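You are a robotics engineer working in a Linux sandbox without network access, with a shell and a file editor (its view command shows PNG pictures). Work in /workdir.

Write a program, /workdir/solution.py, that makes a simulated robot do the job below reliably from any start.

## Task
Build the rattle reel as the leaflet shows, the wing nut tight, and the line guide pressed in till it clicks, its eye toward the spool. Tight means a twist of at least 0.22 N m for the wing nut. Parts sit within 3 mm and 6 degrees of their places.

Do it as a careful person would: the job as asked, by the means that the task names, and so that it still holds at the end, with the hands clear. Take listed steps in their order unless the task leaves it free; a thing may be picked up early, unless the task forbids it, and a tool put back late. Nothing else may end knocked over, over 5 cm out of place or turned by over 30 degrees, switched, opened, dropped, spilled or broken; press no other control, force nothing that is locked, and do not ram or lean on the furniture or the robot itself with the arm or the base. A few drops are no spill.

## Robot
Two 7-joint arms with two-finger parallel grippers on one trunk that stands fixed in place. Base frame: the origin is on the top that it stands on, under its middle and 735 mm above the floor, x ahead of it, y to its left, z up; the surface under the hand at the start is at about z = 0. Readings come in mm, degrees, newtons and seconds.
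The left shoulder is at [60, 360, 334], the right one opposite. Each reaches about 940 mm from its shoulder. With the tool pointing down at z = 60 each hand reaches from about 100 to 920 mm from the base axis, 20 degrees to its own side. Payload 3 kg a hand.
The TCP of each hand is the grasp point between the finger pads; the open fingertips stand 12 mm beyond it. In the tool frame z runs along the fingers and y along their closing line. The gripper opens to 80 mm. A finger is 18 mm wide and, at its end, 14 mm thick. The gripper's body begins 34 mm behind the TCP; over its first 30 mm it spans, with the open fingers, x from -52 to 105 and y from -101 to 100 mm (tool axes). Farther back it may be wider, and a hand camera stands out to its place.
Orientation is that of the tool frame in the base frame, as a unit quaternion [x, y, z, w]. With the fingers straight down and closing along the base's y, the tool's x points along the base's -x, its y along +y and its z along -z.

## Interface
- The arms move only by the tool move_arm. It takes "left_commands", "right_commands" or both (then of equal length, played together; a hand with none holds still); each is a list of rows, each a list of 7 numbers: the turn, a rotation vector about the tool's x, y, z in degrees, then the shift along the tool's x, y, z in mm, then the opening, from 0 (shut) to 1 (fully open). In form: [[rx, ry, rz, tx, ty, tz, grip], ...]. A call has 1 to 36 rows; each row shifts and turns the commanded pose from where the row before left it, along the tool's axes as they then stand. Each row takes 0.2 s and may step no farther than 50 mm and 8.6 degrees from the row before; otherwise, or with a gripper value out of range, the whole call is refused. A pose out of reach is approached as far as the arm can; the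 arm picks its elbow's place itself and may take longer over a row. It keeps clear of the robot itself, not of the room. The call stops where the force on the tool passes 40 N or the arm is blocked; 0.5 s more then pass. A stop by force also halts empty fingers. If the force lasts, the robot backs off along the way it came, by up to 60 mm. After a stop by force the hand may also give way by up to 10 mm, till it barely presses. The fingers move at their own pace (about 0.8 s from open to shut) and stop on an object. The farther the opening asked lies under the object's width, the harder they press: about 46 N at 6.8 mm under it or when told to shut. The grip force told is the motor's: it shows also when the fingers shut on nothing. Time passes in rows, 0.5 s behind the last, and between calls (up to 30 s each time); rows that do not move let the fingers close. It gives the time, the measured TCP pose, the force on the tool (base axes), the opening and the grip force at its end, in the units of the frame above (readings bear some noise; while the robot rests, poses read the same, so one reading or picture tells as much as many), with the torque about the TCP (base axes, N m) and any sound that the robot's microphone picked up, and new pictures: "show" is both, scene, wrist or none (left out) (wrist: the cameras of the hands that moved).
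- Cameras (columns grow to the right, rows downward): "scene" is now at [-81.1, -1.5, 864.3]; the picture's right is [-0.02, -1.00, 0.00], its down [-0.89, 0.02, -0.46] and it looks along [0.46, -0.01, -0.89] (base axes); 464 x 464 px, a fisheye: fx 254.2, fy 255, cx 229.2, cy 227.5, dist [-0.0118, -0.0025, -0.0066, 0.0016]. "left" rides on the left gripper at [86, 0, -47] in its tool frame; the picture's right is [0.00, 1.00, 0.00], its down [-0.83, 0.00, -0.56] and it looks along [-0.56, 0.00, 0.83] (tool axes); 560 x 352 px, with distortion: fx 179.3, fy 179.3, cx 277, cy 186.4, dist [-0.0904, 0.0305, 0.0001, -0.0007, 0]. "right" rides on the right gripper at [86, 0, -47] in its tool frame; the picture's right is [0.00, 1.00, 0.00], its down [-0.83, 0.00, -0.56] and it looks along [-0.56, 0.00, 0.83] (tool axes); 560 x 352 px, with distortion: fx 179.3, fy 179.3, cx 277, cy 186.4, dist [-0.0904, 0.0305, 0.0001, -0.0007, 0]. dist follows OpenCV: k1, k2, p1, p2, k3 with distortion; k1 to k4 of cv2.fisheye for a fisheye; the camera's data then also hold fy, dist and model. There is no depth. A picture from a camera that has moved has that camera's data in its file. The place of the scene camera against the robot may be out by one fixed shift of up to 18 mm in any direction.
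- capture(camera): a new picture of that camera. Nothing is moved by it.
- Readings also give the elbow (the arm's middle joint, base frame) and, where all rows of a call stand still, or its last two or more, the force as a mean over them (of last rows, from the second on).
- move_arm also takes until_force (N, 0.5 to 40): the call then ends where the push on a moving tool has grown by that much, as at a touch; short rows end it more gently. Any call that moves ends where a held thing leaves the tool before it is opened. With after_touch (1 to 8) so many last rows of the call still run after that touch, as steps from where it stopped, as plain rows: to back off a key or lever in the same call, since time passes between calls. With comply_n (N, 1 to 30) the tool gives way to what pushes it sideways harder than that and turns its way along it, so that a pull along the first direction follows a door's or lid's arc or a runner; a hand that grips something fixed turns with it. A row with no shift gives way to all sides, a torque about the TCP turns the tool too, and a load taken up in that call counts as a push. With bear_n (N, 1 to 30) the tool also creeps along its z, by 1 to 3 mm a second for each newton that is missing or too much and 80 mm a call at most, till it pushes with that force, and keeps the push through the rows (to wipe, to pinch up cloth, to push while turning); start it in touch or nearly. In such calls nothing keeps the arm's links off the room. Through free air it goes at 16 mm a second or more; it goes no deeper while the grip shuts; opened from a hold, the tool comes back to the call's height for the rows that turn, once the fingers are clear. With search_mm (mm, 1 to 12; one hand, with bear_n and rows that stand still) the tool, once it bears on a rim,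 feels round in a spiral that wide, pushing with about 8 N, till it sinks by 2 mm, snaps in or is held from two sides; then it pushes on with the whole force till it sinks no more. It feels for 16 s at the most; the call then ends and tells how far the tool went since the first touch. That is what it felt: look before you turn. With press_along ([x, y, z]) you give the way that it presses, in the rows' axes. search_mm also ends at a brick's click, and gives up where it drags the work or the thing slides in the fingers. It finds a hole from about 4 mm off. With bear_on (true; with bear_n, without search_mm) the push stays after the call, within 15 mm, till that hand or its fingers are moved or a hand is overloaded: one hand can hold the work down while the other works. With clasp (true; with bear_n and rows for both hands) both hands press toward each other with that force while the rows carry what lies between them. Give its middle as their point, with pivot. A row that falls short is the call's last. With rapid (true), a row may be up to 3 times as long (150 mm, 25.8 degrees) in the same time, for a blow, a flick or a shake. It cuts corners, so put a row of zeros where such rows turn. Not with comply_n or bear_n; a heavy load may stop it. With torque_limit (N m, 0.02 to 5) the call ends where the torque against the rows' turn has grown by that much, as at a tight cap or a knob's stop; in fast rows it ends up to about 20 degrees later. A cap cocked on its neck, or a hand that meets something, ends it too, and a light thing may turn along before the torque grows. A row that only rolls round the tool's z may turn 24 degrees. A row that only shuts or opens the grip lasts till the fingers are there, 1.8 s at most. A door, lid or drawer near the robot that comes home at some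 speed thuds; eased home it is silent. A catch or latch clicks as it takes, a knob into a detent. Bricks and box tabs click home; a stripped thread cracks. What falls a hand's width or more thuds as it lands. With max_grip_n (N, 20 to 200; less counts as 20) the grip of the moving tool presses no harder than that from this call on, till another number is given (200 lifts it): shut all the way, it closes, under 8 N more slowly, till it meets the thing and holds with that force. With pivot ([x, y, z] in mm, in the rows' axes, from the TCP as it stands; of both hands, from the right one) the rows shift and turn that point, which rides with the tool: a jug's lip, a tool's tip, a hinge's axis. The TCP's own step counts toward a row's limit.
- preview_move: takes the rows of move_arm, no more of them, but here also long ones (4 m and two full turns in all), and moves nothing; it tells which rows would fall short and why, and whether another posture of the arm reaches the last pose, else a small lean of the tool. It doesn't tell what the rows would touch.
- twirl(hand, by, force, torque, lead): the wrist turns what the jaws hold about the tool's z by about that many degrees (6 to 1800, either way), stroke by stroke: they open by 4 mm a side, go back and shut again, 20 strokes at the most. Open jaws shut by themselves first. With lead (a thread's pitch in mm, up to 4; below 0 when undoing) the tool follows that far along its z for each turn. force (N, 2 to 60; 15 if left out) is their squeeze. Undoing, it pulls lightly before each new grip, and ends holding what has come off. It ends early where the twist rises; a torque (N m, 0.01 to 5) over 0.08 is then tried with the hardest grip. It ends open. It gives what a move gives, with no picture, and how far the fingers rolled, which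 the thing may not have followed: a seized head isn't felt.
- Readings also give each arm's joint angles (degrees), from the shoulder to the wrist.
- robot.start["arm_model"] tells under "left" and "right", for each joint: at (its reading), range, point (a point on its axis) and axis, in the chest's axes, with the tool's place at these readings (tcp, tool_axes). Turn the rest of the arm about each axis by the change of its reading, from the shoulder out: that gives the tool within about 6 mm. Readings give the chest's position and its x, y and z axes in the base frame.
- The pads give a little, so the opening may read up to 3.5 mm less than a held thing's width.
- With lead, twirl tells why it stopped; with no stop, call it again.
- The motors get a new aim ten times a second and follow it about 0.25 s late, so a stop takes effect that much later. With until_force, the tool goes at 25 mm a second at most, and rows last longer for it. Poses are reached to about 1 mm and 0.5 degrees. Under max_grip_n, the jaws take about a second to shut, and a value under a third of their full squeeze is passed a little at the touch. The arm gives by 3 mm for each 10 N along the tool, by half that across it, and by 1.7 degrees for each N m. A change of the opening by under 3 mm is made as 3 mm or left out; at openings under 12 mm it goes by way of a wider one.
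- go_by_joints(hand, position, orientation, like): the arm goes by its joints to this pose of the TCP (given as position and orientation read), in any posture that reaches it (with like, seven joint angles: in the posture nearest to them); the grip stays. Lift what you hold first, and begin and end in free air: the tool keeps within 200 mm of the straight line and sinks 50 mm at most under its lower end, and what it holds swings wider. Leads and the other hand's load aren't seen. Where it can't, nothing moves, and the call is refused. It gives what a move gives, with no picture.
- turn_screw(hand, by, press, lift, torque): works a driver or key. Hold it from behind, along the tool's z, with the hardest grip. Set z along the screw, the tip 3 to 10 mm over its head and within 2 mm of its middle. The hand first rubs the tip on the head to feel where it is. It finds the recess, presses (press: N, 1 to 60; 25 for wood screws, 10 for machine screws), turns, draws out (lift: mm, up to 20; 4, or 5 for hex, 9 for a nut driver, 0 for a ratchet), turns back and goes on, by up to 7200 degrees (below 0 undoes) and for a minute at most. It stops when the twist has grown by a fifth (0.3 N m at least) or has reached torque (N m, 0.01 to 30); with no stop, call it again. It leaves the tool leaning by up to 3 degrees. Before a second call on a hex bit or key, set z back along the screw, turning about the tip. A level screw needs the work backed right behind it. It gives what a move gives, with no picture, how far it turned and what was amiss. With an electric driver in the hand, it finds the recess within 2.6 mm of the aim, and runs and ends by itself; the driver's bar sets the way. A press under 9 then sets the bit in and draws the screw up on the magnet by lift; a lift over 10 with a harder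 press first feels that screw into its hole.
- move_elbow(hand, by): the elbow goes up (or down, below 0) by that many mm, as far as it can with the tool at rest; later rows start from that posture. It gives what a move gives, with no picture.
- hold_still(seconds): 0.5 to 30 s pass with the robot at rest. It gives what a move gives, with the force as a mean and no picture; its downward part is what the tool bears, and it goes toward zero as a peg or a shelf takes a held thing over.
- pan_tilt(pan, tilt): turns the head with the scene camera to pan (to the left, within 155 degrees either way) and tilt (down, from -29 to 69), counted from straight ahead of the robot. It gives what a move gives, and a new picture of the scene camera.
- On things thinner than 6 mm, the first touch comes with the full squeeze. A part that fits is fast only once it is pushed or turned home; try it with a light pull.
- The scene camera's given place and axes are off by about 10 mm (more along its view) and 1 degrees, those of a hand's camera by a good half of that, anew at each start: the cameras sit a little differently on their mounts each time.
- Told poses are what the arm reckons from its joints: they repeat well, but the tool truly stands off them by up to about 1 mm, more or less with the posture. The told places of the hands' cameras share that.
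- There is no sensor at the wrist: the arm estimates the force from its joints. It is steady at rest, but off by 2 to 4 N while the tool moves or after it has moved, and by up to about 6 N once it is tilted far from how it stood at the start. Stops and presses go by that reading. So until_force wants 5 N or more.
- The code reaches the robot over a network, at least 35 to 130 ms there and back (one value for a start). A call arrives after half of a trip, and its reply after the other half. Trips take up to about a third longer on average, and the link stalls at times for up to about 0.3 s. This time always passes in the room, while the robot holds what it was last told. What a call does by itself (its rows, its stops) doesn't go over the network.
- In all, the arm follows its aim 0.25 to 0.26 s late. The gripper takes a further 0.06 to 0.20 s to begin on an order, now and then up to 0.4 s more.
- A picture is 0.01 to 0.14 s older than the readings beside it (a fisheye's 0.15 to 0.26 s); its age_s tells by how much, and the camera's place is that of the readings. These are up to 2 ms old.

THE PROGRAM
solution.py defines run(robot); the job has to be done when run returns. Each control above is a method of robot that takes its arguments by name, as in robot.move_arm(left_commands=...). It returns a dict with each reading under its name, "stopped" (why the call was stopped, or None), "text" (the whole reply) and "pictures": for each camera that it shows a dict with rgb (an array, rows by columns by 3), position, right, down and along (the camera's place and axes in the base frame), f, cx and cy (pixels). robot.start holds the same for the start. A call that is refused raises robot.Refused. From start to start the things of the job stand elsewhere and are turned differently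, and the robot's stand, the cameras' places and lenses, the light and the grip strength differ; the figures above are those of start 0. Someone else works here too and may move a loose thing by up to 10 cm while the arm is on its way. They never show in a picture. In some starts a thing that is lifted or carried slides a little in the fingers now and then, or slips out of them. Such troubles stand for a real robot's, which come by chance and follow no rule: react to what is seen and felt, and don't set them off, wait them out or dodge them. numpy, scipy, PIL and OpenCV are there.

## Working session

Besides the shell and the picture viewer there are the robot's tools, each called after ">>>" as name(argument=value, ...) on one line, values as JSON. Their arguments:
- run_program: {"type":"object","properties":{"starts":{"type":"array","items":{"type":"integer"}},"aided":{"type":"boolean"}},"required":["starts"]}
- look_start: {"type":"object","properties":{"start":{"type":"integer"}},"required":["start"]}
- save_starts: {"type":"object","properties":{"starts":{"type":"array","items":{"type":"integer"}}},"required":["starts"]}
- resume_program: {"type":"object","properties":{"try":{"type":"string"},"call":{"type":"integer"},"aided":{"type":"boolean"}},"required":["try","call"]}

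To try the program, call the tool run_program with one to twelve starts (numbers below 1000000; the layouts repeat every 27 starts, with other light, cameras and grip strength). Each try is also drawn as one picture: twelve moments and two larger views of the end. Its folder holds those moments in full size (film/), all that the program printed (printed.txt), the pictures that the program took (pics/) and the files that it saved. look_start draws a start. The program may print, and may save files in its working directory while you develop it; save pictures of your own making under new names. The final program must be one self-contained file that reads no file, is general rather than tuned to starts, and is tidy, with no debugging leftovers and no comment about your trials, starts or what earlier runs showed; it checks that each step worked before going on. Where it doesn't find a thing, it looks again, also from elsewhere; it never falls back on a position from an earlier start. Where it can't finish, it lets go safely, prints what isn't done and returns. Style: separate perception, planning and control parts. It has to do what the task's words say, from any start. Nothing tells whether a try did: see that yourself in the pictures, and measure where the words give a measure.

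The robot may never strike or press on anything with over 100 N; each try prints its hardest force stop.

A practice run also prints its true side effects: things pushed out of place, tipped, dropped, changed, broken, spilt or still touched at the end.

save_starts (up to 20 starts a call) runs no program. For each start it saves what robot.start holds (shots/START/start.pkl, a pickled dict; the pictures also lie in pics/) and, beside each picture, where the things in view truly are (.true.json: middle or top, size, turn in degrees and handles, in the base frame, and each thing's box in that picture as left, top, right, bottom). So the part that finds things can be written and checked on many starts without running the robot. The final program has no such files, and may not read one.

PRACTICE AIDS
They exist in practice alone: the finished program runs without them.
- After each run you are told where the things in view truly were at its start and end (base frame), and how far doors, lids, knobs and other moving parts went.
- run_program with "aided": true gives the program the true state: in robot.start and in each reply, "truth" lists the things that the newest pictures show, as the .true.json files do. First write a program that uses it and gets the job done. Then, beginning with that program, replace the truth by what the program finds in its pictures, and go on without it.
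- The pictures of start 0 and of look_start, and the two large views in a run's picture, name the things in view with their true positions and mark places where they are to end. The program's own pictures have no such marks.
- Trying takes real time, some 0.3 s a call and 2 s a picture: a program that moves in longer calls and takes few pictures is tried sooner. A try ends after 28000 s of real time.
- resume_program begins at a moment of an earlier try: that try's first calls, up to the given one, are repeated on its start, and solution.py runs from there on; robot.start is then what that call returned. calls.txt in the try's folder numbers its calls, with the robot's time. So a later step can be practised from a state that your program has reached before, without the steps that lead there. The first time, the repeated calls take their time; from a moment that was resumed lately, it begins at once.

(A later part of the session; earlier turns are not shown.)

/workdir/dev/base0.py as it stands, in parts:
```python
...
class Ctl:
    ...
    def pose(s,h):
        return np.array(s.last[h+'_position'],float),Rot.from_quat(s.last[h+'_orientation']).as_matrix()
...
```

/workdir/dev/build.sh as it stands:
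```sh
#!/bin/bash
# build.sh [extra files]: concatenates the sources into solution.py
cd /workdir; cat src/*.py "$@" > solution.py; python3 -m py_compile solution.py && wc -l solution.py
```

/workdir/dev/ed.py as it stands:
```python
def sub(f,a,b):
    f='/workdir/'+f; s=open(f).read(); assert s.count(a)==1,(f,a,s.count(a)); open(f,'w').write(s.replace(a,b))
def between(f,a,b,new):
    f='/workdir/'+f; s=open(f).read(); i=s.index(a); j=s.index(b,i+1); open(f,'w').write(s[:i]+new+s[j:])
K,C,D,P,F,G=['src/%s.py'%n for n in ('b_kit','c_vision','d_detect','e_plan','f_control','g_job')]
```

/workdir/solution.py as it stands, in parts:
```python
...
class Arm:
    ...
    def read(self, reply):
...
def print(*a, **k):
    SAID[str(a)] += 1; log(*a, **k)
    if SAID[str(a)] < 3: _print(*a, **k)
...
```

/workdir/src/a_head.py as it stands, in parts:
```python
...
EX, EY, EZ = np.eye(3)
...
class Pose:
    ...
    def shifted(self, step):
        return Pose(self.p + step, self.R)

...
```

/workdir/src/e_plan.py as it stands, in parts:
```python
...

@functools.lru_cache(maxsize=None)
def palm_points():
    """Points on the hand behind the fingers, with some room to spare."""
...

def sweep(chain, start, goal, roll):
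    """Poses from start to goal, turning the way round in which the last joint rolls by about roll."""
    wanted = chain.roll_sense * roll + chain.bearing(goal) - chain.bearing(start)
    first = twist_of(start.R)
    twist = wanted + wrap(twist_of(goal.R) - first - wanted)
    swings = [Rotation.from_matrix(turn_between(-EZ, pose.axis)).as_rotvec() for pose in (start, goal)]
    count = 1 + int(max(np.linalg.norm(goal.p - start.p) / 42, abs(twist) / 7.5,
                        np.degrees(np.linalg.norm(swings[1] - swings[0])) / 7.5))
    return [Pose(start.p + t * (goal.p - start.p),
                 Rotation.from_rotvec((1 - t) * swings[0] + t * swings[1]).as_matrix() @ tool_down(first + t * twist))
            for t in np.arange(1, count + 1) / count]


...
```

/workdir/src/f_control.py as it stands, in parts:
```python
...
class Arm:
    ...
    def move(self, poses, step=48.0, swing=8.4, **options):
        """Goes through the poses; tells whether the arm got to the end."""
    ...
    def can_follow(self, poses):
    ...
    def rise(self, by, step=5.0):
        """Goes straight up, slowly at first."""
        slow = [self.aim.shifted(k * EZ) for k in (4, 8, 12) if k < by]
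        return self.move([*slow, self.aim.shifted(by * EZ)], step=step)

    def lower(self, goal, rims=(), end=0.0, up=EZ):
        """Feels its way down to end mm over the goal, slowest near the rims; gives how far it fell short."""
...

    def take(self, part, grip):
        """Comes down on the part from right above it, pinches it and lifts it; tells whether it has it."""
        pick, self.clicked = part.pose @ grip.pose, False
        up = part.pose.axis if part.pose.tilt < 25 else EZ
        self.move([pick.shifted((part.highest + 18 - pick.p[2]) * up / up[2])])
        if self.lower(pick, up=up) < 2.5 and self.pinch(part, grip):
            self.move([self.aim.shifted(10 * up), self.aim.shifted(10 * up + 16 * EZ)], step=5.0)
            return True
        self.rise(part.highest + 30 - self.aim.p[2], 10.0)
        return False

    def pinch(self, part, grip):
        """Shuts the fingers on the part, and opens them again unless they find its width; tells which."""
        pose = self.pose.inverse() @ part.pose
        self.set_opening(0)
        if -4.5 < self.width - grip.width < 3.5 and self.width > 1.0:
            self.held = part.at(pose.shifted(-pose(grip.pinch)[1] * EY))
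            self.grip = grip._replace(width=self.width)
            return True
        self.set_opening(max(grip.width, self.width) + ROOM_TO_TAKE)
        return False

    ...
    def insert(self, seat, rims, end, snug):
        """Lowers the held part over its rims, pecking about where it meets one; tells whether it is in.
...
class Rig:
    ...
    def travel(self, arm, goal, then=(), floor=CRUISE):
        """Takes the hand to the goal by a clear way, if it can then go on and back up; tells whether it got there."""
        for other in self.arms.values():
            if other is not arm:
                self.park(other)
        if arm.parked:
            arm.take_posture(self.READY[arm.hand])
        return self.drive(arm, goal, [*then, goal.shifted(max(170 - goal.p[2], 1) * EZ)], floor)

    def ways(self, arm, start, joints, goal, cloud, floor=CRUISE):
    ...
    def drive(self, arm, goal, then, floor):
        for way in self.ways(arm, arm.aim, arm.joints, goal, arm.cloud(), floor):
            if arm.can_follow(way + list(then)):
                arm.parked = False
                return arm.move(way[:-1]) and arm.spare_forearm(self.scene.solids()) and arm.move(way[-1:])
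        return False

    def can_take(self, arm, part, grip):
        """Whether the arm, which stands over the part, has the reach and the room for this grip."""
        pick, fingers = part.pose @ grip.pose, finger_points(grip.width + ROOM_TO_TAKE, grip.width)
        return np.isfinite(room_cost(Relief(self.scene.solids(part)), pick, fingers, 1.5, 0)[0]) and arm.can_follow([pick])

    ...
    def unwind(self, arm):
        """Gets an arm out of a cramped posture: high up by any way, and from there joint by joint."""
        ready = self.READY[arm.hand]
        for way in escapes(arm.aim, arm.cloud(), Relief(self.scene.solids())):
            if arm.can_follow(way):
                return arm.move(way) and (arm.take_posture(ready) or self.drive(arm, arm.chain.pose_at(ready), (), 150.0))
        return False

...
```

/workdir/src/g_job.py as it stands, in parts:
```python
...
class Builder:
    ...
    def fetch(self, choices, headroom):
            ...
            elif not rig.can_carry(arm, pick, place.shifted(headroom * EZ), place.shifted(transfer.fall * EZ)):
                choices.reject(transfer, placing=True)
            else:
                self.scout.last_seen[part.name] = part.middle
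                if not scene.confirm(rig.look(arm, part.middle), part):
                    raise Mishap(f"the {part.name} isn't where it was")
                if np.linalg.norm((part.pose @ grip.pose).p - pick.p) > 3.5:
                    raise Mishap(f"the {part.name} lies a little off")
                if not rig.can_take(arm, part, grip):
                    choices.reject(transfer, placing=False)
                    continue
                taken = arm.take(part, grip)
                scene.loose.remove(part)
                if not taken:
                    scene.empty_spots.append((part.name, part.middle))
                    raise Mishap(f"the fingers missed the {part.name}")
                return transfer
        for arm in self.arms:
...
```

```bash
cd /workdir; cp -r src dev/src_bak8; cat dev/x_dbg.py; python3 - <<'E'
import sys; sys.path.insert(0,'dev')
from ed import *
between(F,'    def take(self, part, grip):','    def pinch(self, part, grip):','''    def reach_for(self, part, grip):
        """Comes down on the part from right above it, till it is there or touches; False where the arm falls short."""
        pick, up = part.pose @ grip.pose, way_off(part)
        self.move([pick.shifted((part.highest + 18 - pick.p[2]) * up / up[2])])
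        return self.lower(pick, up=up) < 2.5 or bool(self.reply["stopped"])

    def take(self, part, grip):
        """Pinches the part, if the fingers have got round it, and lifts it; tells whether it has it."""
        pick, up, self.clicked = part.pose @ grip.pose, way_off(part), False
        if self.pose.p[2] < pick.p[2] + 2.5 and self.pinch(part, grip):
            self.move([self.aim.shifted(10 * up), self.aim.shifted(10 * up + 16 * EZ)], step=5.0)
            return True
        self.rise(part.highest + 30 - self.aim.p[2], 10.0)
        return False

''')
sub(F,'''        return self.drive(arm, goal, [*then, goal.shifted(max(170 - goal.p[2], 1) * EZ)], floor)
''','''        then = [*then, raised(goal)]
        if self.drive(arm, goal, then, floor):
            return True
        cramped = not arm.can_follow([raised(arm.aim)])
        return cramped and self.unwind(arm) and self.drive(arm, goal, then, floor)
''')
sub(P,'''def sweep(chain, start, goal, roll):''','''def raised(pose):
    """The pose, lifted to a height at which the hand is clear of the work."""
    return pose.shifted(max(170 - pose.p[2], 1) * EZ)


def sweep(chain, start, goal, roll):''')
sub(P,'''@functools.lru_cache(maxsize=None)
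def fitting_grips(name):''','''def way_off(part):
    """The direction in which a part is lifted from where it rests."""
    return part.pose.axis if part.pose.tilt < 25 else EZ


@functools.lru_cache(maxsize=None)
def fitting_grips(name):''')
sub(G,'''                if not rig.can_take(arm, part, grip):
''','''                if not (rig.can_take(arm, part, grip) and arm.reach_for(part, grip)):
''')
E
grep -n "^def between" -A8 dev/ed.py; grep -n "def take" -B8 -A14 src/f_control.py; cat dev/resume.py
```

```text
# ---- development driver
import traceback, base64, zlib
np.set_printoptions(precision=1, suppress=True, linewidth=170)
VIEWS = []; LOG = open('log.txt', 'w'); _print = print
def log(*a, **k): _print(*a, file=LOG, flush=True, **k)
SAID = Counter()
def print(*a, **k):
    SAID[str(a)] += 1; log(*a, **k)
    if SAID[str(a)] < 3: _print(*a, **k)
def truth_near(robot, name, p):
    c = [t for t in (robot.truth or []) if NAMES.get(t['name']) == name and np.linalg.norm(np.array(t['centre']) - p) < 25]
    return min(c, key=lambda t: np.linalg.norm(np.array(t['centre']) - p)) if c else None
def hook(cls, name, after=None, before=None):
    f = getattr(cls, name)
    def g(self, *a, **k):
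        b = before(self, *a, **k) if before else None
        r = f(self, *a, **k)
        if after: after(self, r, b, *a, **k)
        return r
    setattr(cls, name, g)
FITS, SETTLED, _fit, _settle = [], [0], fit, settle
def fit(views, bodies, *a, **k):
    r = _fit(views, bodies, *a, **k); FITS[:] = [(r, bodies[0][0])]; return r
def settle(*a, **k):
    r = _settle(*a, **k); SETTLED.append(r); return r
_send = Arm.send
def _sent(arm, rows, **k):
    r = _send(arm, rows, **k); s = arm.reply['stopped']
    if s and not any(w in s for w in ('as much as was asked', 'left the tool', 'torque')): print(' HARD', arm.robot.n, arm.hand, arm.pose.p, arm.force, s[:80])
    return r
Arm.send = _sent
def _look(arm, v, b): VIEWS.append((v, pack(v, hand=arm.hand, n=arm.robot.n, truth=arm.robot.truth, held=None if arm.held is None else (arm.held.name, arm.held.pose.p, arm.held.pose.R))))
def _flush():
    for i, x in enumerate(VIEWS):
        if isinstance(x, tuple): x[1]['drift'] = x[0].drift; x[1]['mount'] = (x[0].mount.error.p, x[0].mount.error.R); x[1]['board_colour'] = x[0].mount.board_colour; VIEWS[i] = x[1]
hook(Arm, 'look', _look)
def _fetch(B, T, p0, C, headroom):
    if T is None: log(' no transfer'); return
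    arm = B.rig.arms[T.hand]; part = C.part
    log(' take%s %s c%.1f lean %d hd %.0f>%.0f fall %.0f agr %.2f moved' % ('' if headroom != 40 else ' ASIDE tilt %.0f>%.0f' % (part.pose.tilt, T.seat.tilt), T.hand[0], T.cost, np.degrees(np.arcsin(-arm.pose.R[2, 0])), twist_of(arm.pose.R), twist_of((T.seat @ T.grip.pose).R), T.fall, max(SETTLED[-2:])), part.pose.p - p0, 'w %.1f/%.0f' % (arm.width, T.grip.width))
hook(Builder, 'fetch', _fetch, lambda B, C, *a: C.part.pose.p)
def _align(B, end, h0, arm, step, seat, margin):
    log(' held %.2f end %.1f d' % (FITS[-1][0], end), arm.held.pose(arm.grip.pinch) - h0(arm.grip.pinch), Rotation.from_matrix(arm.held.pose.R @ h0.R.T).as_rotvec(degrees=True), 'off', arm.offset, ('yaw %.1f' % B.scene.fitted('red half').pose.yaw if step.carrier != 'bracket' else ''))
hook(Builder, 'align', _align, lambda B, arm, *a: arm.held.pose)
def _lower(arm, short, b, place, rims=(), end=0, up=None):
    if arm.reply['stopped']: log('  touch', 'holding' if arm.held else 'empty', arm.pose.p - place.p, 'F', arm.force)
hook(Arm, 'lower', _lower)
_so = Arm.set_opening
def _set(arm, o, **k):
    _so(arm, o, **k)
    if o == 0: arm.closed = arm.width
Arm.set_opening = _set
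hook(Arm, 'take', lambda arm, r, b, part, grip: r or log('  missed', arm.hand, getattr(arm, 'closed', None), grip.width, grip.pose.local(grip.pinch), grip.pinch, arm.pose.axis))
def _shows(sc, r, b, view, part):
    t = truth_near(ROBOT, part.name, part.middle)
    log(' seen %s %.2f n%d' % (r, FITS[-1][0], len(visible_edges(view, part, sc.solids(part))[0])), FITS[-1][1].pose.p - part.pose.p, 'true', t and (np.array(t['centre']) - part.middle, t['yaw'], t['tilt']))
hook(Scene, 'shows', _shows)
def _search(sc, r, b, views, name, *a, **k): log(' search', name, len(views), [(round(q, 2), x.middle.round(), round(x.pose.tilt)) for q, x in r])
hook(Scene, 'candidates', _search)
hook(Rig, 'unwind', lambda rig, r, b, arm: print('  UNWIND', arm.hand, r))
hook(Arm, 'shove', lambda arm, r, b, s, e: print('  SHOVE', arm.hand, s.p, e.p, s.axis))
hook(Arm, 'spare_forearm', lambda arm, r, b, rel: arm.robot.n > b[0] and print('  ELBOW', arm.hand, arm.pose.p, b[1], arm.joints, r), lambda arm, rel: (arm.robot.n, arm.joints))
def state(B):
    P = lambda q: (q.p, q.R)
    return dict(fixed=[P(b.pose) for b in (B.scene.board, B.scene.bracket, B.scene.leaflet)], loose=[(b.name, P(b.pose)) for b in B.scene.loose], built=[(b.name, P(b.pose)) for b in B.scene.built],
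                arms={h: (P(a.mount.error), a.mount.board_colour, a.offset, a.parked, a.opening) for h, a in B.rig.arms.items()}, model={k: MODEL[k] for k in ('arm_model', 'chest position', 'chest axes')})
def restore(robot, S):
    robot.start = {**robot.start, **S['model']}
    B = Builder(robot, Pose(*S['fixed'][0])); sc = B.scene; sc.bracket.pose = Pose(*S['fixed'][1]); sc.leaflet.pose = Pose(*S['fixed'][2])
    sc.loose, sc.built = ([Body(SHAPES[n], Pose(*p), n) for n, p in S[k]] for k in ('loose', 'built'))
    B.tight = S.get('tight', False); B.scout.last_seen = S.get('last_seen', {})
    for h, (e, c, o, pk, op) in S['arms'].items():
        a = B.rig.arms[h]; a.mount.error = Pose(*e); a.mount.board_colour = c; a.correct(o); a.parked = pk; a.opening = op
    return B
STATES = {}
def _attempt(B, action, *a):
    if len(B.scene.built) >= globals().get('LAST', 99): raise Stuck('LAST')
    _flush(); k = len(B.scene.built); st = (ROBOT.n, dict(state(B), tight=B.tight, last_seen=dict(B.scout.last_seen))); STATES.setdefault(k, st); STATES['c%d' % ROBOT.n] = st
    log(k, action.__name__, getattr(a[0], 'name', '') if a else '', 'call', ROBOT.n, 't %.0f' % ROBOT.last['time'], 'short', ROBOT.short)
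hook(Builder, 'attempt', None, _attempt)
hook(Arm, 'screw_down', lambda arm, r, b, *a: print('  screwed', r[0], round(r[1]), arm.torque[2]))
hook(Arm, 'stroke', lambda arm, r, b, **k: log('  stroke', r[0], round(r[1]), arm.pose.p, arm.force, arm.torque[2], arm.width, arm.joints[[2, 6]]))
hook(Scene, 'stance_of', lambda sc, r, b, v, rung: log('  stance %.2f %.0f' % (r[0], r[1].pose.tilt), len(v)))
_mv = Arm.move
def _move(arm, poses, *a, **k):
    r = _mv(arm, poses, *a, **k)
    if k.get('until_force', 0) > 8: log('  press', k['until_force'], arm.pose.p, arm.clicked)
    elif not r and 'until_force' not in k: print('  STOP', arm.robot.n, arm.pose.p, (arm.reply['stopped'] or 'reach')[:90])
    return r
Arm.move = _move
def run(robot):
    global MODEL, ROBOT
    ROBOT = robot = Rec(robot); B = None
    try:
        if 'RESUME' in globals():
            first, S = pickle.loads(zlib.decompress(base64.b64decode(RESUME))); B = restore(robot, S); MODEL = robot.start; robot.n = BASE
            experiment(B) if 'experiment' in globals() else B.assemble()
        else:
            MODEL = robot.start; B = Builder(robot, locate_board(robot)); B.build()
        B.withdraw(); print('END call', robot.n, 't %.0f' % robot.last['time'], 'short', robot.short, len(B.undone()))
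    except Exception:
        print('FAIL at', B and len(B.scene.built), 'call', robot.n, traceback.format_exc()[-120:].replace('\n', ' ')); log(traceback.format_exc()); log(robot.last['text'][:500])
    _flush(); pickle.dump(dict(views=VIEWS, states=STATES, previews=robot.previews), open('data.pkl', 'wb'))
hook(Arm, 'take_posture', lambda arm, r, b, j: (r and np.abs(arm.joints - j).max() < 15) or print('  POSTURE', arm.hand, r, b, arm.joints, arm.reply['stopped']), lambda arm, j: arm.joints)
3:def between(f,a,b,new):
4-    f='/workdir/'+f; s=open(f).read(); i=s.index(a); j=s.index(b,i+1); open(f,'w').write(s[:i]+new+s[j:])
5-K,C,D,P,F,G=['src/%s.py'%n for n in ('b_kit','c_vision','d_detect','e_plan','f_control','g_job')]
90-        stride = len(poses) // 16 + 1
91-        poses = poses[:2] + poses[2:-3:stride] + poses[2:][-3:]
92-        rows = [row for row, _ in self.rows_through(poses, step=600.0, swing=90.0)]
93-        try:
94-            return "fall short" not in self.robot.preview_move(**{f"{self.hand}_commands": rows})["text"]
95-        except self.robot.Refused:
96-            return False
97-
98:    def take_posture(self, joints):
99-        """Goes to about these joint angles, through free air; tells whether it got there."""
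100-        if np.abs(self.joints - joints).max() < 15:
101-            return True
102-        goal = self.chain.pose_at(joints)
103-        try:
104-            self.read(self.robot.go_by_joints(hand=self.hand, position=goal.p.tolist(), like=list(joints),
105-                                              orientation=Rotation.from_matrix(goal.R).as_quat().tolist()))
106-        except self.robot.Refused:
107-            return False
108-        self.aim = self.pose
109-        return not self.reply["stopped"]
110-
111-    def spare_forearm(self, things):
112-        """Lifts an elbow that has sunk, if the forearm would near things as the hand goes down; False on a stop."""
--
139-        return self.pose.p[2] - goal.p[2] - end
140-
141-    def reach_for(self, part, grip):
142-        """Comes down on the part from right above it, till it is there or touches; False where the arm falls short."""
143-        pick, up = part.pose @ grip.pose, way_off(part)
144-        self.move([pick.shifted((part.highest + 18 - pick.p[2]) * up / up[2])])
145-        return self.lower(pick, up=up) < 2.5 or bool(self.reply["stopped"])
146-
147:    def take(self, part, grip):
148-        """Pinches the part, if the fingers have got round it, and lifts it; tells whether it has it."""
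149-        pick, up, self.clicked = part.pose @ grip.pose, way_off(part), False
150-        if self.pose.p[2] < pick.p[2] + 2.5 and self.pinch(part, grip):
151-            self.move([self.aim.shifted(10 * up), self.aim.shifted(10 * up + 16 * EZ)], step=5.0)
152-            return True
153-        self.rise(part.highest + 30 - self.aim.p[2], 10.0)
154-        return False
155-
156-    def pinch(self, part, grip):
157-        """Shuts the fingers on the part, and opens them again unless they find its width; tells which."""
158-        pose = self.pose.inverse() @ part.pose
159-        self.set_opening(0)
160-        if -4.5 < self.width - grip.width < 3.5 and self.width > 1.0:
161-            self.held = part.at(pose.shifted(-pose(grip.pinch)[1] * EY))
import pickle,sys,glob,zlib,base64,os
r=sorted(glob.glob('/workdir/runs/'+sys.argv[1]+'*'))[0]; k=sys.argv[2]; k=int(k) if k.isdigit() else k
n,S=pickle.load(open(r+'/data.pkl','rb'))['states'][k]
open('/workdir/dev/_resume.py','w').write('RESUME=%r\nBASE=%d\n'%(base64.b64encode(zlib.compress(pickle.dumps((k,S)))),n))
os.system('/workdir/dev/build.sh dev/rec.py dev/x_dbg.py dev/_resume.py '+' '.join(sys.argv[3:]))
print(os.path.basename(r),'call',n)
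```

```bash
cd /workdir; echo "LAST = 3" > dev/x_l3.py; python3 dev/resume.py 064_start310 c117 dev/x_l3.py
```

```text
2719 solution.py
064_start310 call 117
```

>>> resume_program(try="064_start310", call=117, aided=true)

```text
start 310: the program ran to its end; ended at 291 s after 60 calls; force stops 0; side effects: none; picture: runs/065_start310/film.png
truly, at the start (base frame, mm): spool spacer middle [374.0, -274.0, 18.0], turned -156.0 degrees; spool bushing middle [377.0, -111.0, 47.0], turned -45.0 degrees; red spool half middle [89.0, -147.0, 33.0], turned -134.0 degrees; cream spool half middle [262.0, -19.0, 24.0], turned -136.0 degrees; reel bell middle [361.0, -318.0, 21.0], turned 84.0 degrees; reel bell middle [606.0, -231.0, 9.0], turned 149.0 degrees; reel bell middle [207.0, -280.0, 7.0], turned 130.0 degrees; spool rung middle [451.0, -249.0, 42.0], turned -45.0 degrees; spool rung middle [487.0, -284.0, 42.0], turned -45.0 degrees; spool rung middle [522.0, -320.0, 42.0], turned -45.0 degrees; spool rung middle [490.0, -210.0, 42.0], turned -45.0 degrees; spool rung middle [525.0, -245.0, 42.0], turned -45.0 degrees; spool rung middle [561.0, -281.0, 42.0], turned -45.0 degrees; drag washer middle [419.0, -153.0, 22.0], turned -45.0 degrees; wing nut middle [652.0, -253.0, 10.0], turned 75.0 degrees; line guide middle [430.0, -411.0, 49.0], turned -45.0 degrees
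truly, at the end (base frame, mm): spool bushing middle [303.0, -215.0, 78.0], turned -55.0 degrees; red spool half middle [303.0, -215.0, 65.0], turned -45.0 degrees; cream spool half middle [262.0, -19.0, 24.0], turned -136.0 degrees; reel bell middle [361.0, -318.0, 21.0], turned 84.0 degrees; reel bell middle [166.0, 14.0, 21.0], turned 176.0 degrees; spool rung middle [451.0, -249.0, 42.0], turned -45.0 degrees; spool rung middle [487.0, -284.0, 42.0], turned -45.0 degrees; spool rung middle [522.0, -320.0, 42.0], turned -45.0 degrees; spool rung middle [490.0, -210.0, 42.0], turned -45.0 degrees; spool rung middle [525.0, -245.0, 42.0], turned -45.0 degrees; spool rung middle [561.0, -281.0, 42.0], turned -45.0 degrees; drag washer middle [419.0, -153.0, 22.0], turned -45.0 degrees; line guide middle [430.0, -411.0, 49.0], turned -45.0 degrees; reel bracket middle [287.0, -199.0, 70.0], turned -45.0 degrees; reel parts board middle [320.0, -168.0, 18.0], turned -45.0 degrees; reel leaflet middle [498.0, 16.0, 133.0], turned -44.0 degrees
  REACH 124 time: 249.2 | left_position: [82.3, -157.0, 83.8] | left_orientation: [0.822, 0.56, 0.104, -0.022] | left_wrist_force: [0.2, 0.4, 1.5] | left_wrist_torque: [-0.09, 0.08, 0.07] | left_width: 36.5 | left_grasp_forc
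  STOP 124 [  81.4 -157.2   83.7] reach
  REACH 125 time: 249.9 | left_position: [82.3, -157.0, 84.0] | left_orientation: [0.822, 0.56, 0.105, -0.021] | left_wrist_force: [0.2, 0.4, 1.5] | left_wrist_torque: [-0.09, 0.08, 0.08] | left_width: 36.5 | left_grasp_forc
  UNWIND left True
FAIL at 3 call 177  raise Stuck('LAST')                                                         ^^^^^^^^^^^^^^^^^^^ <run_path>.Stuck: LAST
```

```bash
cd /workdir; cat runs/065_start310/log.txt | cut -c1-200 | head -20; python3 dev/resume.py 064_start310 c126 dev/x_l3.py
```

```text
2 place_part red half call 117 t 232 short 0
  REACH 124 time: 249.2 | left_position: [82.3, -157.0, 83.8] | left_orientation: [0.822, 0.56, 0.104, -0.022] | left_wrist_force: [0.2, 0.4, 1.5] | left_wrist_torque: [-0.09, 0.08, 0.07] | left_width
  STOP 124 [  81.4 -157.2   83.7] reach
  REACH 125 time: 249.9 | left_position: [82.3, -157.0, 84.0] | left_orientation: [0.822, 0.56, 0.105, -0.021] | left_wrist_force: [0.2, 0.4, 1.5] | left_wrist_torque: [-0.09, 0.08, 0.08] | left_width
  UNWIND left True
 take l c2.8 lean 0 hd 129>-142 fall 8 agr 0.74 moved [ 0.4 -0.4  0.2] w 21.1/22
 held 0.52 end 8.5 d [-0.3  0.   0.3] [0.  0.2 0.3] off [-0.  -0.2 -0.5] 
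 seen True 0.67 n538 [-0.4  0.2 -0.3] true (array([ 0.3,  0.1, -0.8]), -45.0, 0)
FAIL at 3 call 177  raise Stuck('LAST')                                                         ^^^^^^^^^^^^^^^^^^^ <run_path>.Stuck: LAST 
Traceback (most recent call last):
  File "solution.py", line 2709, in run
    experiment(B) if 'experiment' in globals() else B.assemble()
                                                    ~~~~~~~~~~^^
  File "solution.py", line 2544, in assemble
    self.attempt(self.place_part, step)
    ~~~~~~~~~~~~^^^^^^^^^^^^^^^^^^^^^^^
  File "solution.py", line 2628, in g
    b = before(self, *a, **k) if before else None
        ~~~~~~^^^^^^^^^^^^^^^
  File "solution.py", line 2689, in _attempt
2719 solution.py
064_start310 call 126
```

>>> resume_program(try="064_start310", call=126, aided=true)

```text
start 310: the program ran to its end; ended at 337 s after 104 calls; force stops 0; side effects: none; picture: runs/066_start310/film.png
truly, at the start (base frame, mm): spool spacer middle [374.0, -274.0, 18.0], turned -156.0 degrees; spool bushing middle [377.0, -111.0, 47.0], turned -45.0 degrees; red spool half middle [89.0, -147.0, 33.0], turned -134.0 degrees; cream spool half middle [262.0, -19.0, 24.0], turned -136.0 degrees; reel bell middle [361.0, -318.0, 21.0], turned 84.0 degrees; reel bell middle [606.0, -231.0, 9.0], turned 149.0 degrees; reel bell middle [207.0, -280.0, 7.0], turned 130.0 degrees; spool rung middle [451.0, -249.0, 42.0], turned -45.0 degrees; spool rung middle [487.0, -284.0, 42.0], turned -45.0 degrees; spool rung middle [522.0, -320.0, 42.0], turned -45.0 degrees; spool rung middle [490.0, -210.0, 42.0], turned -45.0 degrees; spool rung middle [525.0, -245.0, 42.0], turned -45.0 degrees; spool rung middle [561.0, -281.0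, 42.0], turned -45.0 degrees; drag washer middle [419.0, -153.0, 22.0], turned -45.0 degrees; wing nut middle [652.0, -253.0, 10.0], turned 75.0 degrees; line guide middle [430.0, -411.0, 49.0], turned -45.0 degrees
truly, at the end (base frame, mm): spool bushing middle [303.0, -215.0, 78.0], turned -56.0 degrees; red spool half middle [303.0, -215.0, 65.0], turned 75.0 degrees; cream spool half middle [262.0, -19.0, 24.0], turned -136.0 degrees; reel bell middle [361.0, -318.0, 21.0], turned 84.0 degrees; spool rung middle [451.0, -249.0, 42.0], turned -45.0 degrees; spool rung middle [487.0, -284.0, 42.0], turned -45.0 degrees; spool rung middle [522.0, -320.0, 42.0], turned -45.0 degrees; spool rung middle [561.0, -281.0, 42.0], turned -45.0 degrees; drag washer middle [419.0, -153.0, 22.0], turned -45.0 degrees; line guide middle [430.0, -411.0, 49.0], turned -45.0 degrees; reel bracket middle [287.0, -199.0, 70.0], turned -45.0 degrees; reel parts board middle [320.0, -168.0, 18.0], turned -45.0 degrees; reel leaflet middle [498.0, 16.0, 133.0], turned -44.0 degrees
  UNWIND left True
  REACH 177 time: 293.5 | left_position: [82.7, -156.4, 82.2] | left_orientation: [0.822, 0.56, 0.105, -0.025] | left_wrist_force: [-0.4, 0.8, 1.1] | left_wrist_torque: [-0.23, 0.04, 0.11] | left_width: 36.5 | left_grasp_for
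  STOP 177 [  81.6 -157.3   82.3] reach
  REACH 178 time: 294.3 | left_position: [83.0, -156.4, 82.4] | left_orientation: [0.822, 0.56, 0.105, -0.025] | left_wrist_force: [-0.3, 0.8, 1.1] | left_wrist_torque: [-0.22, 0.04, 0.11] | left_width: 36.5 | left_grasp_for
  UNWIND left True
FAIL at 3 call 230  raise Stuck('LAST')                                                         ^^^^^^^^^^^^^^^^^^^ <run_path>.Stuck: LAST
```

```bash
cd /workdir; dev/build.sh; awk 'length>130' solution.py | wc -l; awk '{print length}' solution.py | sort -n | tail -3; cat > dev/unused.py <<'E'
import ast,re,collections
src=open('/workdir/solution.py').read(); t=ast.parse(src)
words=collections.Counter(re.findall(r'[A-Za-z_][A-Za-z_0-9]*',src))
names=set()
for n in ast.walk(t):
    if isinstance(n,(ast.FunctionDef,ast.ClassDef)): names.add(n.name)
    elif isinstance(n,ast.Name) and isinstance(n.ctx,ast.Store): names.add(n.id)
    elif isinstance(n,ast.Attribute) and isinstance(n.ctx,ast.Store): names.add(n.attr)
    elif isinstance(n,ast.alias): names.add((n.asname or n.name).split('.')[0])
print('once:',sorted(n for n in names if words[n]==1))
for f in ast.walk(t):
    if isinstance(f,ast.FunctionDef):
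        loads={n.id for n in ast.walk(f) if isinstance(n,ast.Name) and isinstance(n.ctx,ast.Load)}
        st={n.id for n in ast.walk(f) if isinstance(n,ast.Name) and isinstance(n.ctx,ast.Store)}|{a.arg for a in f.args.args}
        u=st-loads-{'_','self','cls'}
        if u: print(f.name,u)
E
python3 dev/unused.py; grep -n "open(\|pickle\|truth\|import " solution.py
```

```text
2585 solution.py
1
127
128
131
once: ['__call__', '__matmul__', 'on_level', 'run']
6:import copy
7:import functools
8:import itertools
9:from collections import Counter
10:from typing import NamedTuple
12:import cv2
13:import numpy as np
14:from scipy.ndimage import maximum_filter1d
15:from scipy.spatial.transform import Rotation
```

```bash
cd /workdir; cat src/a_head.py src/b_kit.py
```

```text
"""Builds the rattle reel with two arms.

The file has five parts: the kit's shapes, perception, planning, control and the job itself.
Lengths are in mm, forces in N, angles in degrees; poses are in the robot's base frame.
"""
import copy
import functools
import itertools
from collections import Counter
from typing import NamedTuple

import cv2
import numpy as np
from scipy.ndimage import maximum_filter1d
from scipy.spatial.transform import Rotation

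# ======================================================================================
# Geometry
# ======================================================================================

EX, EY, EZ = np.eye(3)
HANDS = ("left", "right")


def unit(v):
    v = np.asarray(v, float)
    return v / np.maximum(np.linalg.norm(v, axis=-1, keepdims=True), 1e-12)


def turn(axis, degrees):
    return Rotation.from_rotvec(unit(axis) * np.radians(degrees)).as_matrix()


def turn_between(a, b):
    """The least rotation that takes direction a to direction b."""
    axis = np.cross(a, b)
    if np.linalg.norm(axis) < 1e-9:
        axis = np.cross(a, EX if abs(a[0]) < 0.9 else EY)
    return turn(axis, angle_between(a, b))


def angle_between(a, b):
    return float(np.degrees(np.arccos(np.clip(unit(a) @ unit(b), -1, 1))))


def heading_of(v):
    return float(np.degrees(np.arctan2(v[1], v[0])))


def toward(heading):
    return np.array([np.cos(np.radians(heading)), np.sin(np.radians(heading)), 0.0])


def wrap(angle, period=360.0):
    return (angle + period / 2) % period - period / 2


class Pose:
    """A rigid placement. pose(points) maps points out of it, a @ b chains two."""

    def __init__(self, p=(0, 0, 0), R=None):
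        self.p = np.array(p, float)
        self.R = np.eye(3) if R is None else np.array(R, float)

    def __call__(self, points):
        return np.asarray(points, float) @ self.R.T + self.p

    def __matmul__(self, other):
        return Pose(self(other.p), self.R @ other.R)

    def local(self, points):
        return (np.asarray(points, float) - self.p) @ self.R

    def inverse(self):
        return Pose(-self.p @ self.R, self.R.T)

    def shifted(self, step):
        return Pose(self.p + step, self.R)

    def turned(self, R, about=None):
        about = self.p if about is None else about
        return Pose(about + R @ (self.p - about), R @ self.R)

    @property
    def axis(self):
        return self.R[:, 2]

    @property
    def yaw(self):
        return heading_of(self.R[:, 0])

    @property
    def tilt(self):
        return angle_between(self.axis, EZ)


def upright(p, yaw=0.0):
    return Pose(p, turn(EZ, yaw))


def tool_down(heading, lean=0.0):
    """Tool axes with the camera looking along the heading; a lean swings the fingers that way."""
    return turn(EZ, heading) @ np.diag([-1.0, 1.0, -1.0]) @ turn(EY, -lean)


class Shape:
    """Edges that a thing shows and the solids that it fills, in its own frame."""

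    def __init__(self):
        self.rings, self.walls, self.lines = [], [], []
        self.cylinders, self.boxes = [], []

    def ring(self, r, z, at=(0, 0), dark=False, frame=None):
        self.rings.append(((frame or Pose()) @ Pose([*at, z]), r, dark))
        return self

    def wall(self, r0, z0, r1, z1, at=(0, 0)):
        self.walls.append((np.array([*at, 0.0]), r0, z0, r1, z1))
        return self

    def line(self, *corners):
        corners = np.array(corners, float)
        self.lines += zip(corners[:-1], corners[1:])
        return self

    def solid_cylinder(self, r, z0, z1, at=(0, 0), frame=None):
        self.cylinders.append(((frame or Pose()) @ Pose([*at, (z0 + z1) / 2]), r, (z1 - z0) / 2))
        return self

    def solid_box(self, low, high, frame=None):
        low, high = np.minimum(low, high), np.maximum(low, high)
        self.boxes.append(((frame or Pose()) @ Pose((low + high) / 2), (high - low) / 2))
        return self

    def cylinder(self, r, z0, z1, at=(0, 0), foot=True):
        if foot:
            self.ring(r, z0, at)
        return self.ring(r, z1, at).wall(r, z0, r, z1, at).solid_cylinder(r, z0, z1, at)

    def block(self, low, high):
        (x0, y0, _), (x1, y1, z) = low, high
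        return self.line((x0, y0, z), (x1, y0, z), (x1, y1, z), (x0, y1, z), (x0, y0, z)).solid_box(low, high)

    def edges(self, eye):
        """Points on the edges seen from the eye, their tangents, and 1 where the inside is dark."""
        points, tangents, dark = [np.zeros((0, 3))], [np.zeros((0, 3))], [np.zeros(0)]
        for frame, r, is_dark in self.rings:
            a = np.linspace(0, 2 * np.pi, int(np.clip(5 * r, 16, 120)), endpoint=False)
            points.append(frame(r * np.c_[np.cos(a), np.sin(a), 0 * a]))
            tangents.append(np.c_[-np.sin(a), np.cos(a), 0 * a] @ frame.R.T)
            dark.append(np.full(len(a), float(is_dark)))
        segments = list(self.lines)
        for centre, r0, z0, r1, z1 in self.walls:
            gap = eye - centre
            r_at_eye = r0 + (r1 - r0) * (gap[2] - z0) / (z1 - z0)
            spread = np.degrees(np.arccos(np.clip(r_at_eye / max(np.hypot(*gap[:2]), 1e-6), -1, 1)))
            for side in (-1, 1):
                out = toward(heading_of(gap) + side * spread)
                segments.append((centre + r0 * out + z0 * EZ, centre + r1 * out + z1 * EZ))
        for k, (a, b) in enumerate(segments):
            length = np.linalg.norm(b - a)
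            count = int(np.clip(length / (1.2 if k >= len(self.lines) or length < 30 else 3.0), 3, 70))
            points.append(a + np.outer((np.arange(count) + 1) / (count + 1), b - a))
            tangents.append(np.tile(unit(b - a), (count, 1)))
            dark.append(np.zeros(count))
        return np.vstack(points), np.vstack(tangents), np.concatenate(dark)

    def spheres(self):
        """Middles and radii of spheres round the solids, the boxes first."""
        return (np.array([solid[0].p for solid in self.boxes + self.cylinders]).reshape(-1, 3),
                np.array([np.linalg.norm(half) for _, half in self.boxes] +
                         [np.hypot(r, half) for _, r, half in self.cylinders]))

    def hides(self, eye, points, grow=0.0):
        """Which of the points lie behind or inside this shape's solids."""
        hidden = np.zeros(len(points), bool)
        middles, radii = self.spheres[0] - eye, self.spheres[1] + 2 * abs(grow)
        near = (middles ** 2).sum(1) - (unit(points - eye) @ middles.T) ** 2 < radii ** 2
        for k in np.flatnonzero(near.any(0)):
            frame, *size = (self.boxes + self.cylinders)[k]
            start = frame.local(eye)
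            way = frame.local(points[near[:, k]]) - start + 1e-9
            t0, t1 = (-size[-1] - grow - start) / way, (size[-1] + grow - start) / way
            enter, leave = np.minimum(t0, t1), np.maximum(t0, t1)
            if len(size) == 2:
                a, b = (way[:, :2] ** 2).sum(1), way[:, :2] @ start[:2]
                root = np.sqrt(np.maximum(b * b - a * (start[:2] @ start[:2] - (size[0] + grow) ** 2), 0))
                enter[:, :2], leave[:, :2] = ((-b - root) / a)[:, None], ((-b + root) / a)[:, None]
            hidden[near[:, k]] |= np.maximum(enter.max(1), 0) < np.minimum(leave.min(1), 1)
        return hidden

    def hulls(self):
        """For each solid, the corner points that span it."""
        signs = np.array(list(itertools.product((-1, 1), repeat=3)))
        rim = np.array([toward(a) + side * EZ for a in range(0, 360, 15) for side in (-1, 1)])
        return ([frame(signs * half) for frame, half in self.boxes] +
                [frame(rim * [r, r, half]) for frame, r, half in self.cylinders])

    def corners(self):
        return np.vstack(self.hulls)

    def creases(self):
        """Points along all the edges of the boxes."""
        lines = [np.linspace(a, b, int(np.linalg.norm(b - a)) + 2) for hull in self.hulls[:len(self.boxes)]
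                 for (i, a), (k, b) in itertools.combinations(enumerate(hull), 2) if i ^ k in (1, 2, 4)]
        return np.vstack([np.zeros((0, 3)), *lines])

    @property
    def middle(self):
        return (self.corners.min(0) + self.corners.max(0)) / 2

    @property
    def radius(self):
        return np.linalg.norm(self.corners - self.middle, axis=1).max()

    def skin(self, step):
        """Points on the faces of the solids, at most a step apart."""
        def ticks(half):
            return np.linspace(-half, half, int(2 * half / step) + 2)

        points = []
        for frame, half in self.boxes:
            q = np.stack(np.meshgrid(*map(ticks, half)), -1).reshape(-1, 3)
            points.append(frame(q[(np.abs(q) > half - 1e-6).any(1)]))
        for frame, r, half in self.cylinders:
            around = np.array([toward(a) for a in np.linspace(0, 360, int(6.3 * r / step) + 6, endpoint=False)])
            points += [frame(r * around + z * EZ) for z in ticks(half)]
            points += [frame(x * around + z * EZ) for z in (-half, half) for x in np.arange(step / 2, r, step)]
        return np.vstack(points)

    def distance(self, points):
        """Signed distance of the points from this shape's solids."""
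        best = np.full(len(points), np.inf)
        gaps = [np.abs(frame.local(points)) - half for frame, half in self.boxes]
        for frame, r, half in self.cylinders:
            q = frame.local(points)
            gaps.append(np.c_[np.hypot(q[:, 0], q[:, 1]) - r, np.abs(q[:, 2]) - half])
        for gap in gaps:
            best = np.minimum(best, np.linalg.norm(np.maximum(gap, 0), axis=1) + np.minimum(gap.max(1), 0))
        return best


class Body:
    """A shape at a pose."""

    def __init__(self, shape, pose, name=""):
        self.shape, self.pose, self.name = shape, pose, name

    def at(self, pose):
        return Body(self.shape, pose, self.name)

    @property
    def middle(self):
        return self.pose(self.shape.middle)

    @property
    def lowest(self):
        return self.pose(self.shape.corners)[:, 2].min()

    @property
    def highest(self):
        return self.pose(self.shape.corners)[:, 2].max()

    def hides(self, eye, points, grow=0.0):
        return self.shape.hides(self.pose.local(eye), self.pose.local(points), grow)

    def distance(self, points):
        return self.shape.distance(self.pose.local(points))


def resting(shape, place, R):
    """The pose of a shape that is turned so, with its middle over the place and its lowest point on it."""
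    body = Body(shape, Pose(place - R @ shape.middle, R))
    return body.pose.shifted((place[2] - body.lowest) * EZ)


# ======================================================================================
# The kit and the robot: shapes in their own frames (a part's origin is the middle of its foot)
# ======================================================================================

BOARD_TOP = 12.0
BOARD_HALF = (280.0, 140.0)
BRACKET_ON_BOARD = Pose([0, -45, BOARD_TOP])
LEAFLET_BEHIND_BOARD = Pose([10, 168, 0])
BRACKET_TOP = 19.0
AXLE_AT, AXLE_TOP = (22.5, 0.0), 116.0
NUT_SEAT = 103.0
THREAD, PITCH = 7.7, 1.25  # how far the wing nut is screwed down to its seat, and how far by one turn
GUIDE_HOLE_AT = (-57.5, 0.0)
DISC_RADIUS, DISC_TOP = 52.0, 12.0
RUNG_HOLES = [38.1 * toward(60 * k)[:2] for k in range(6)]
BELL_PINS = [22.0 * toward(30 + 120 * k)[:2] for k in range(3)]
PIN_TOP = 41.0

# Where the board holds the parts that have a holder.
HOLDERS = {
    "bushing": [(0, 80, 12)],
    "washer": [(60, 80, 20)],
    "rung": [(x, y, 16) for x in (150, 200, 250) for y in (35, 90)],
    "guide": [(250, -95, 18)],
}


def board_shape():
    shape = Shape().block((-BOARD_HALF[0], -BOARD_HALF[1], 0), (*BOARD_HALF, BOARD_TOP))
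    for y in (35, 90):
        shape.block((130, y - 13, 12), (270, y + 13, 30))
    for x, y, _ in HOLDERS["rung"]:
        shape.ring(5.3, 30, (x, y), dark=True)
    shape.block((237, -108, 12), (263, -82, 27))
    for end, side in itertools.product((-1, 1), repeat=2):
        shape.block((end * 53.5, -45 + side * 38.5, 12), (end * 83.5, -45 + side * 48.5, 20))
    for end in (-1, 1):
        shape.block((end * 83.5, -70, 12), (end * 93.5, -20, 20))
    for x in (150, 200, 250):
        shape.solid_cylinder(1.6, 12, 22, (x, -35))
    shape.solid_cylinder(3.5, 12, 22, (-60, 80)).solid_cylinder(3.5, 12, 34, (0, 80))
    return shape.solid_cylinder(3.5, 12, 26, (60, 80)).solid_cylinder(8, 12, 20, (60, 80))


def bracket_shape():
    shape = Shape().block((-82.3, -37.4, 0), (82.3, 37.4, BRACKET_TOP))
    return shape.cylinder(4, BRACKET_TOP, AXLE_TOP - 0.7, AXLE_AT).ring(4, BRACKET_TOP, GUIDE_HOLE_AT, dark=True)


def spool_shape(hub_radius, height, pins=(), rungs=()):
    shape = Shape().cylinder(DISC_RADIUS, 0, DISC_TOP).cylinder(hub_radius, DISC_TOP, height)
    shape.ring(6.5, height, dark=True)
    for at in RUNG_HOLES:
        if any(np.linalg.norm(at - rung) < 5 for rung in rungs):
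            shape.cylinder(4.95, DISC_TOP, 54.8, at, foot=False)
        else:
            shape.ring(5.1, DISC_TOP - (0.7 if pins else 0.0), at, dark=True)
    for at in pins:
        shape.wall(1.5, DISC_TOP, 1.5, PIN_TOP - 1, at).solid_cylinder(1.5, DISC_TOP, PIN_TOP, at)
    return shape


def bell_shape():
    shape = Shape().ring(8.5, 0.5).ring(4.0, 17.4).ring(2.3, 17.9, dark=True)
    profile = [(8.5, 0.5), (7.25, 5.0), (6.8, 12.0), (5.7, 15.5), (4.1, 17.3)]
    for (r0, z0), (r1, z1) in zip(profile, profile[1:]):
        shape.wall(r0, z0, r1, z1).solid_cylinder(r1, 0, z1)
    return shape.solid_cylinder(8.5, 0, 0.8).solid_cylinder(7.8, 0, 2.5)


def nut_shape():
    shape = Shape().cylinder(8.9, 0, 10.3).ring(4.0, 10.3, dark=True).ring(4.0, 0, dark=True)
    for side in (-1, 1):
        wing = Pose([side * 13.9, 0, 14.1], turn(EX, 90))
        shape.ring(6.45, -1.9, frame=wing).ring(6.45, 1.9, frame=wing).solid_cylinder(6.45, -1.9, 1.9, frame=wing)
    return shape


def guide_shape():
    shape = Shape().ring(6.3, 9).wall(6.3, 9, 6.3, 42).solid_cylinder(6.3, 9, 43).solid_cylinder(4, 0, 9)
    eye = Pose([0, 0, 52], turn(EY, 90))
    for x in (-3.0, 3.0):
        shape.ring(8.8, x, frame=eye).ring(4.7, x, frame=eye)
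    return shape.solid_cylinder(9, -3.15, 3.15, frame=eye)


def leaflet_shape():
    """The sheet leans back from its foot, which is the origin."""
    sheet = Pose(R=turn(EX, 63))
    shape = Shape().line(*sheet([(-210, 0, 0), (-210, 297, 0), (210, 297, 0), (210, 0, 0), (-210, 0, 0)]))
    for y in range(0, 297, 27):
        shape.solid_box((-210, y, -6), (210, y + 27, 0), sheet)
    return shape


def stand_shape():
    """The feet of the head's mast and of the arms."""
    shape = Shape().solid_cylinder(46, 0, 115).solid_cylinder(30, 0, 140)
    shape.solid_box((-105, -25, 88), (71.5, 25, 113)).solid_box((-105, -20.5, 88), (75.5, 20.5, 113))
    for y in (-360, 360):
        shape.solid_cylinder(75, 0, 140, (60, y))
        shape.solid_box((-95, y - 100, 0), (95, y + 100, 25)).solid_box((-95, y - 75, 0), (60, y + 75, 140))
    return shape


BOARD = board_shape()
LABEL = Shape().solid_box((-265, -134.5, 0), (-155, -118.5, BOARD_TOP + 1))
LEAFLET = leaflet_shape()
STAND = stand_shape()
MASTS = Shape().solid_cylinder(35, 0, 900).solid_cylinder(75, 0, 400, (60, 360)).solid_cylinder(75, 0, 400, (60, -360))
BRACKET = bracket_shape()
SHAPES = {
    "spacer": Shape().cylinder(12, 0, 12).ring(4.2, 12, dark=True).ring(4.2, 0, dark=True),
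    "bushing": Shape().cylinder(6.2, 0.7, 68.3).ring(4.3, 68.3, dark=True),
    "red half": spool_shape(11, 44, BELL_PINS),
    "bell": bell_shape(),
    "rung": Shape().cylinder(4.95, 1.2, 50.8),
    "cream half": spool_shape(13, 24),
    "washer": Shape().cylinder(12.9, 0, 3).ring(4.4, 3),
    "wing nut": nut_shape(),
    "guide": guide_shape(),
}

# How a part is turned when it has come to rest other than on its foot.
LYING = {"spacer": turn(EX, 90), "bushing": turn(EX, 90), "bell": turn(EX, 97), "rung": turn(EX, 90),
         "wing nut": turn(EX, 123), "guide": turn(EY, 90)}
# These are told by their edges: a rung has the table's colour, and the bushing nearly the bracket's.
RODS = ("rung", "bushing")
LOOKALIKES = [{"spacer", "wing nut"}]
# The turn about its axis after which a part looks the same; round parts aren't listed.
PERIODS = {"red half": 120, "cream half": 60, "wing nut": 180, "guide": 180}

# Colours against the board's, as logarithms of red / green, blue / green and green: the usual one,
# how it changes from shade to light, and how much it varies. Glossy things take on the colours round them.
COLOURS = {
    "board": [((0.0, 0.0, -0.05), (0.0, 0.0, 0.3), 1.0)],
    "table": [((0.29, -0.42, 0.3), (-0.03, 0.09, 0.25), 1.0)],
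    "spacer": [((0.16, -0.16, 0.6), (0.0, 0.02, 0.2), 1.0)],
    "bushing": [((0.52, -0.45, -0.8), (-0.09, 0.15, 0.1), 1.0), ((0.52, -0.55, -0.15), (-0.09, 0.1, 0.35), 1.5)],
    "red half": [((0.95, -0.2, -0.5), (-0.3, 0.04, 0.4), 1.0)],
    "bell": [((0.39, -0.92, -0.12), (-0.07, 0.22, 0.3), 1.0)],
    "bell by the red half": [((0.75, -0.88, -0.62), (-0.24, 0.06, 0.4), 2.5)],
    "rung": [((0.29, -0.41, 0.42), (-0.03, 0.05, 0.2), 1.0)],
    "cream half": [((0.18, -0.22, 0.55), (-0.01, 0.03, 0.2), 1.0)],
    "washer": [((0.15, -0.09, -0.77), (0.0, 0.0, 0.12), 1.0)],
    "wing nut": [((0.16, -0.14, 0.1), (0.0, 0.02, 0.35), 1.0), ((0.26, -0.29, -0.14), (-0.02, 0.03, 0.15), 0.8)],
    "guide": [((-0.4, -0.52, -0.07), (0.1, 0.08, 0.15), 1.0)],
}

CAMERA_IN_TOOL = Pose([85.7, 0.0, -47.6], turn(EY, -34.2) @ turn(EZ, 90))
FINGERTIP = 12.3
FULL_OPENING = 80.0


@functools.lru_cache(maxsize=64)
def gripper_shape(opening):
    shape = Shape().solid_box((-23, -102, -60), (23, 102, -33))
    for side in (-1, 1):
        y = side * opening / 2
        shape.solid_box((-9, y, -6.5), (9, y + side * 14.5, FINGERTIP))
        shape.solid_box((-10.5, y + side * 8, -14), (10.5, y + side * 21, -6.5))
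        shape.solid_box((-10.5, y + side * 12, -34), (10.5, y + side * 26.5, -14))
    return shape


def finger_marks(opening):
    """The borders between the black pads and the white fingers."""
    shape = Shape()
    for side in (-1, 1):
        y = side * (opening / 2 + 9.0)
        out = y + side * 5.3
        shape.line((-7, y, -6.5), (9, y, -6.5), (9, y, 9.3), (9, out, 9.3), (9, out, -6.5))
    return shape
```

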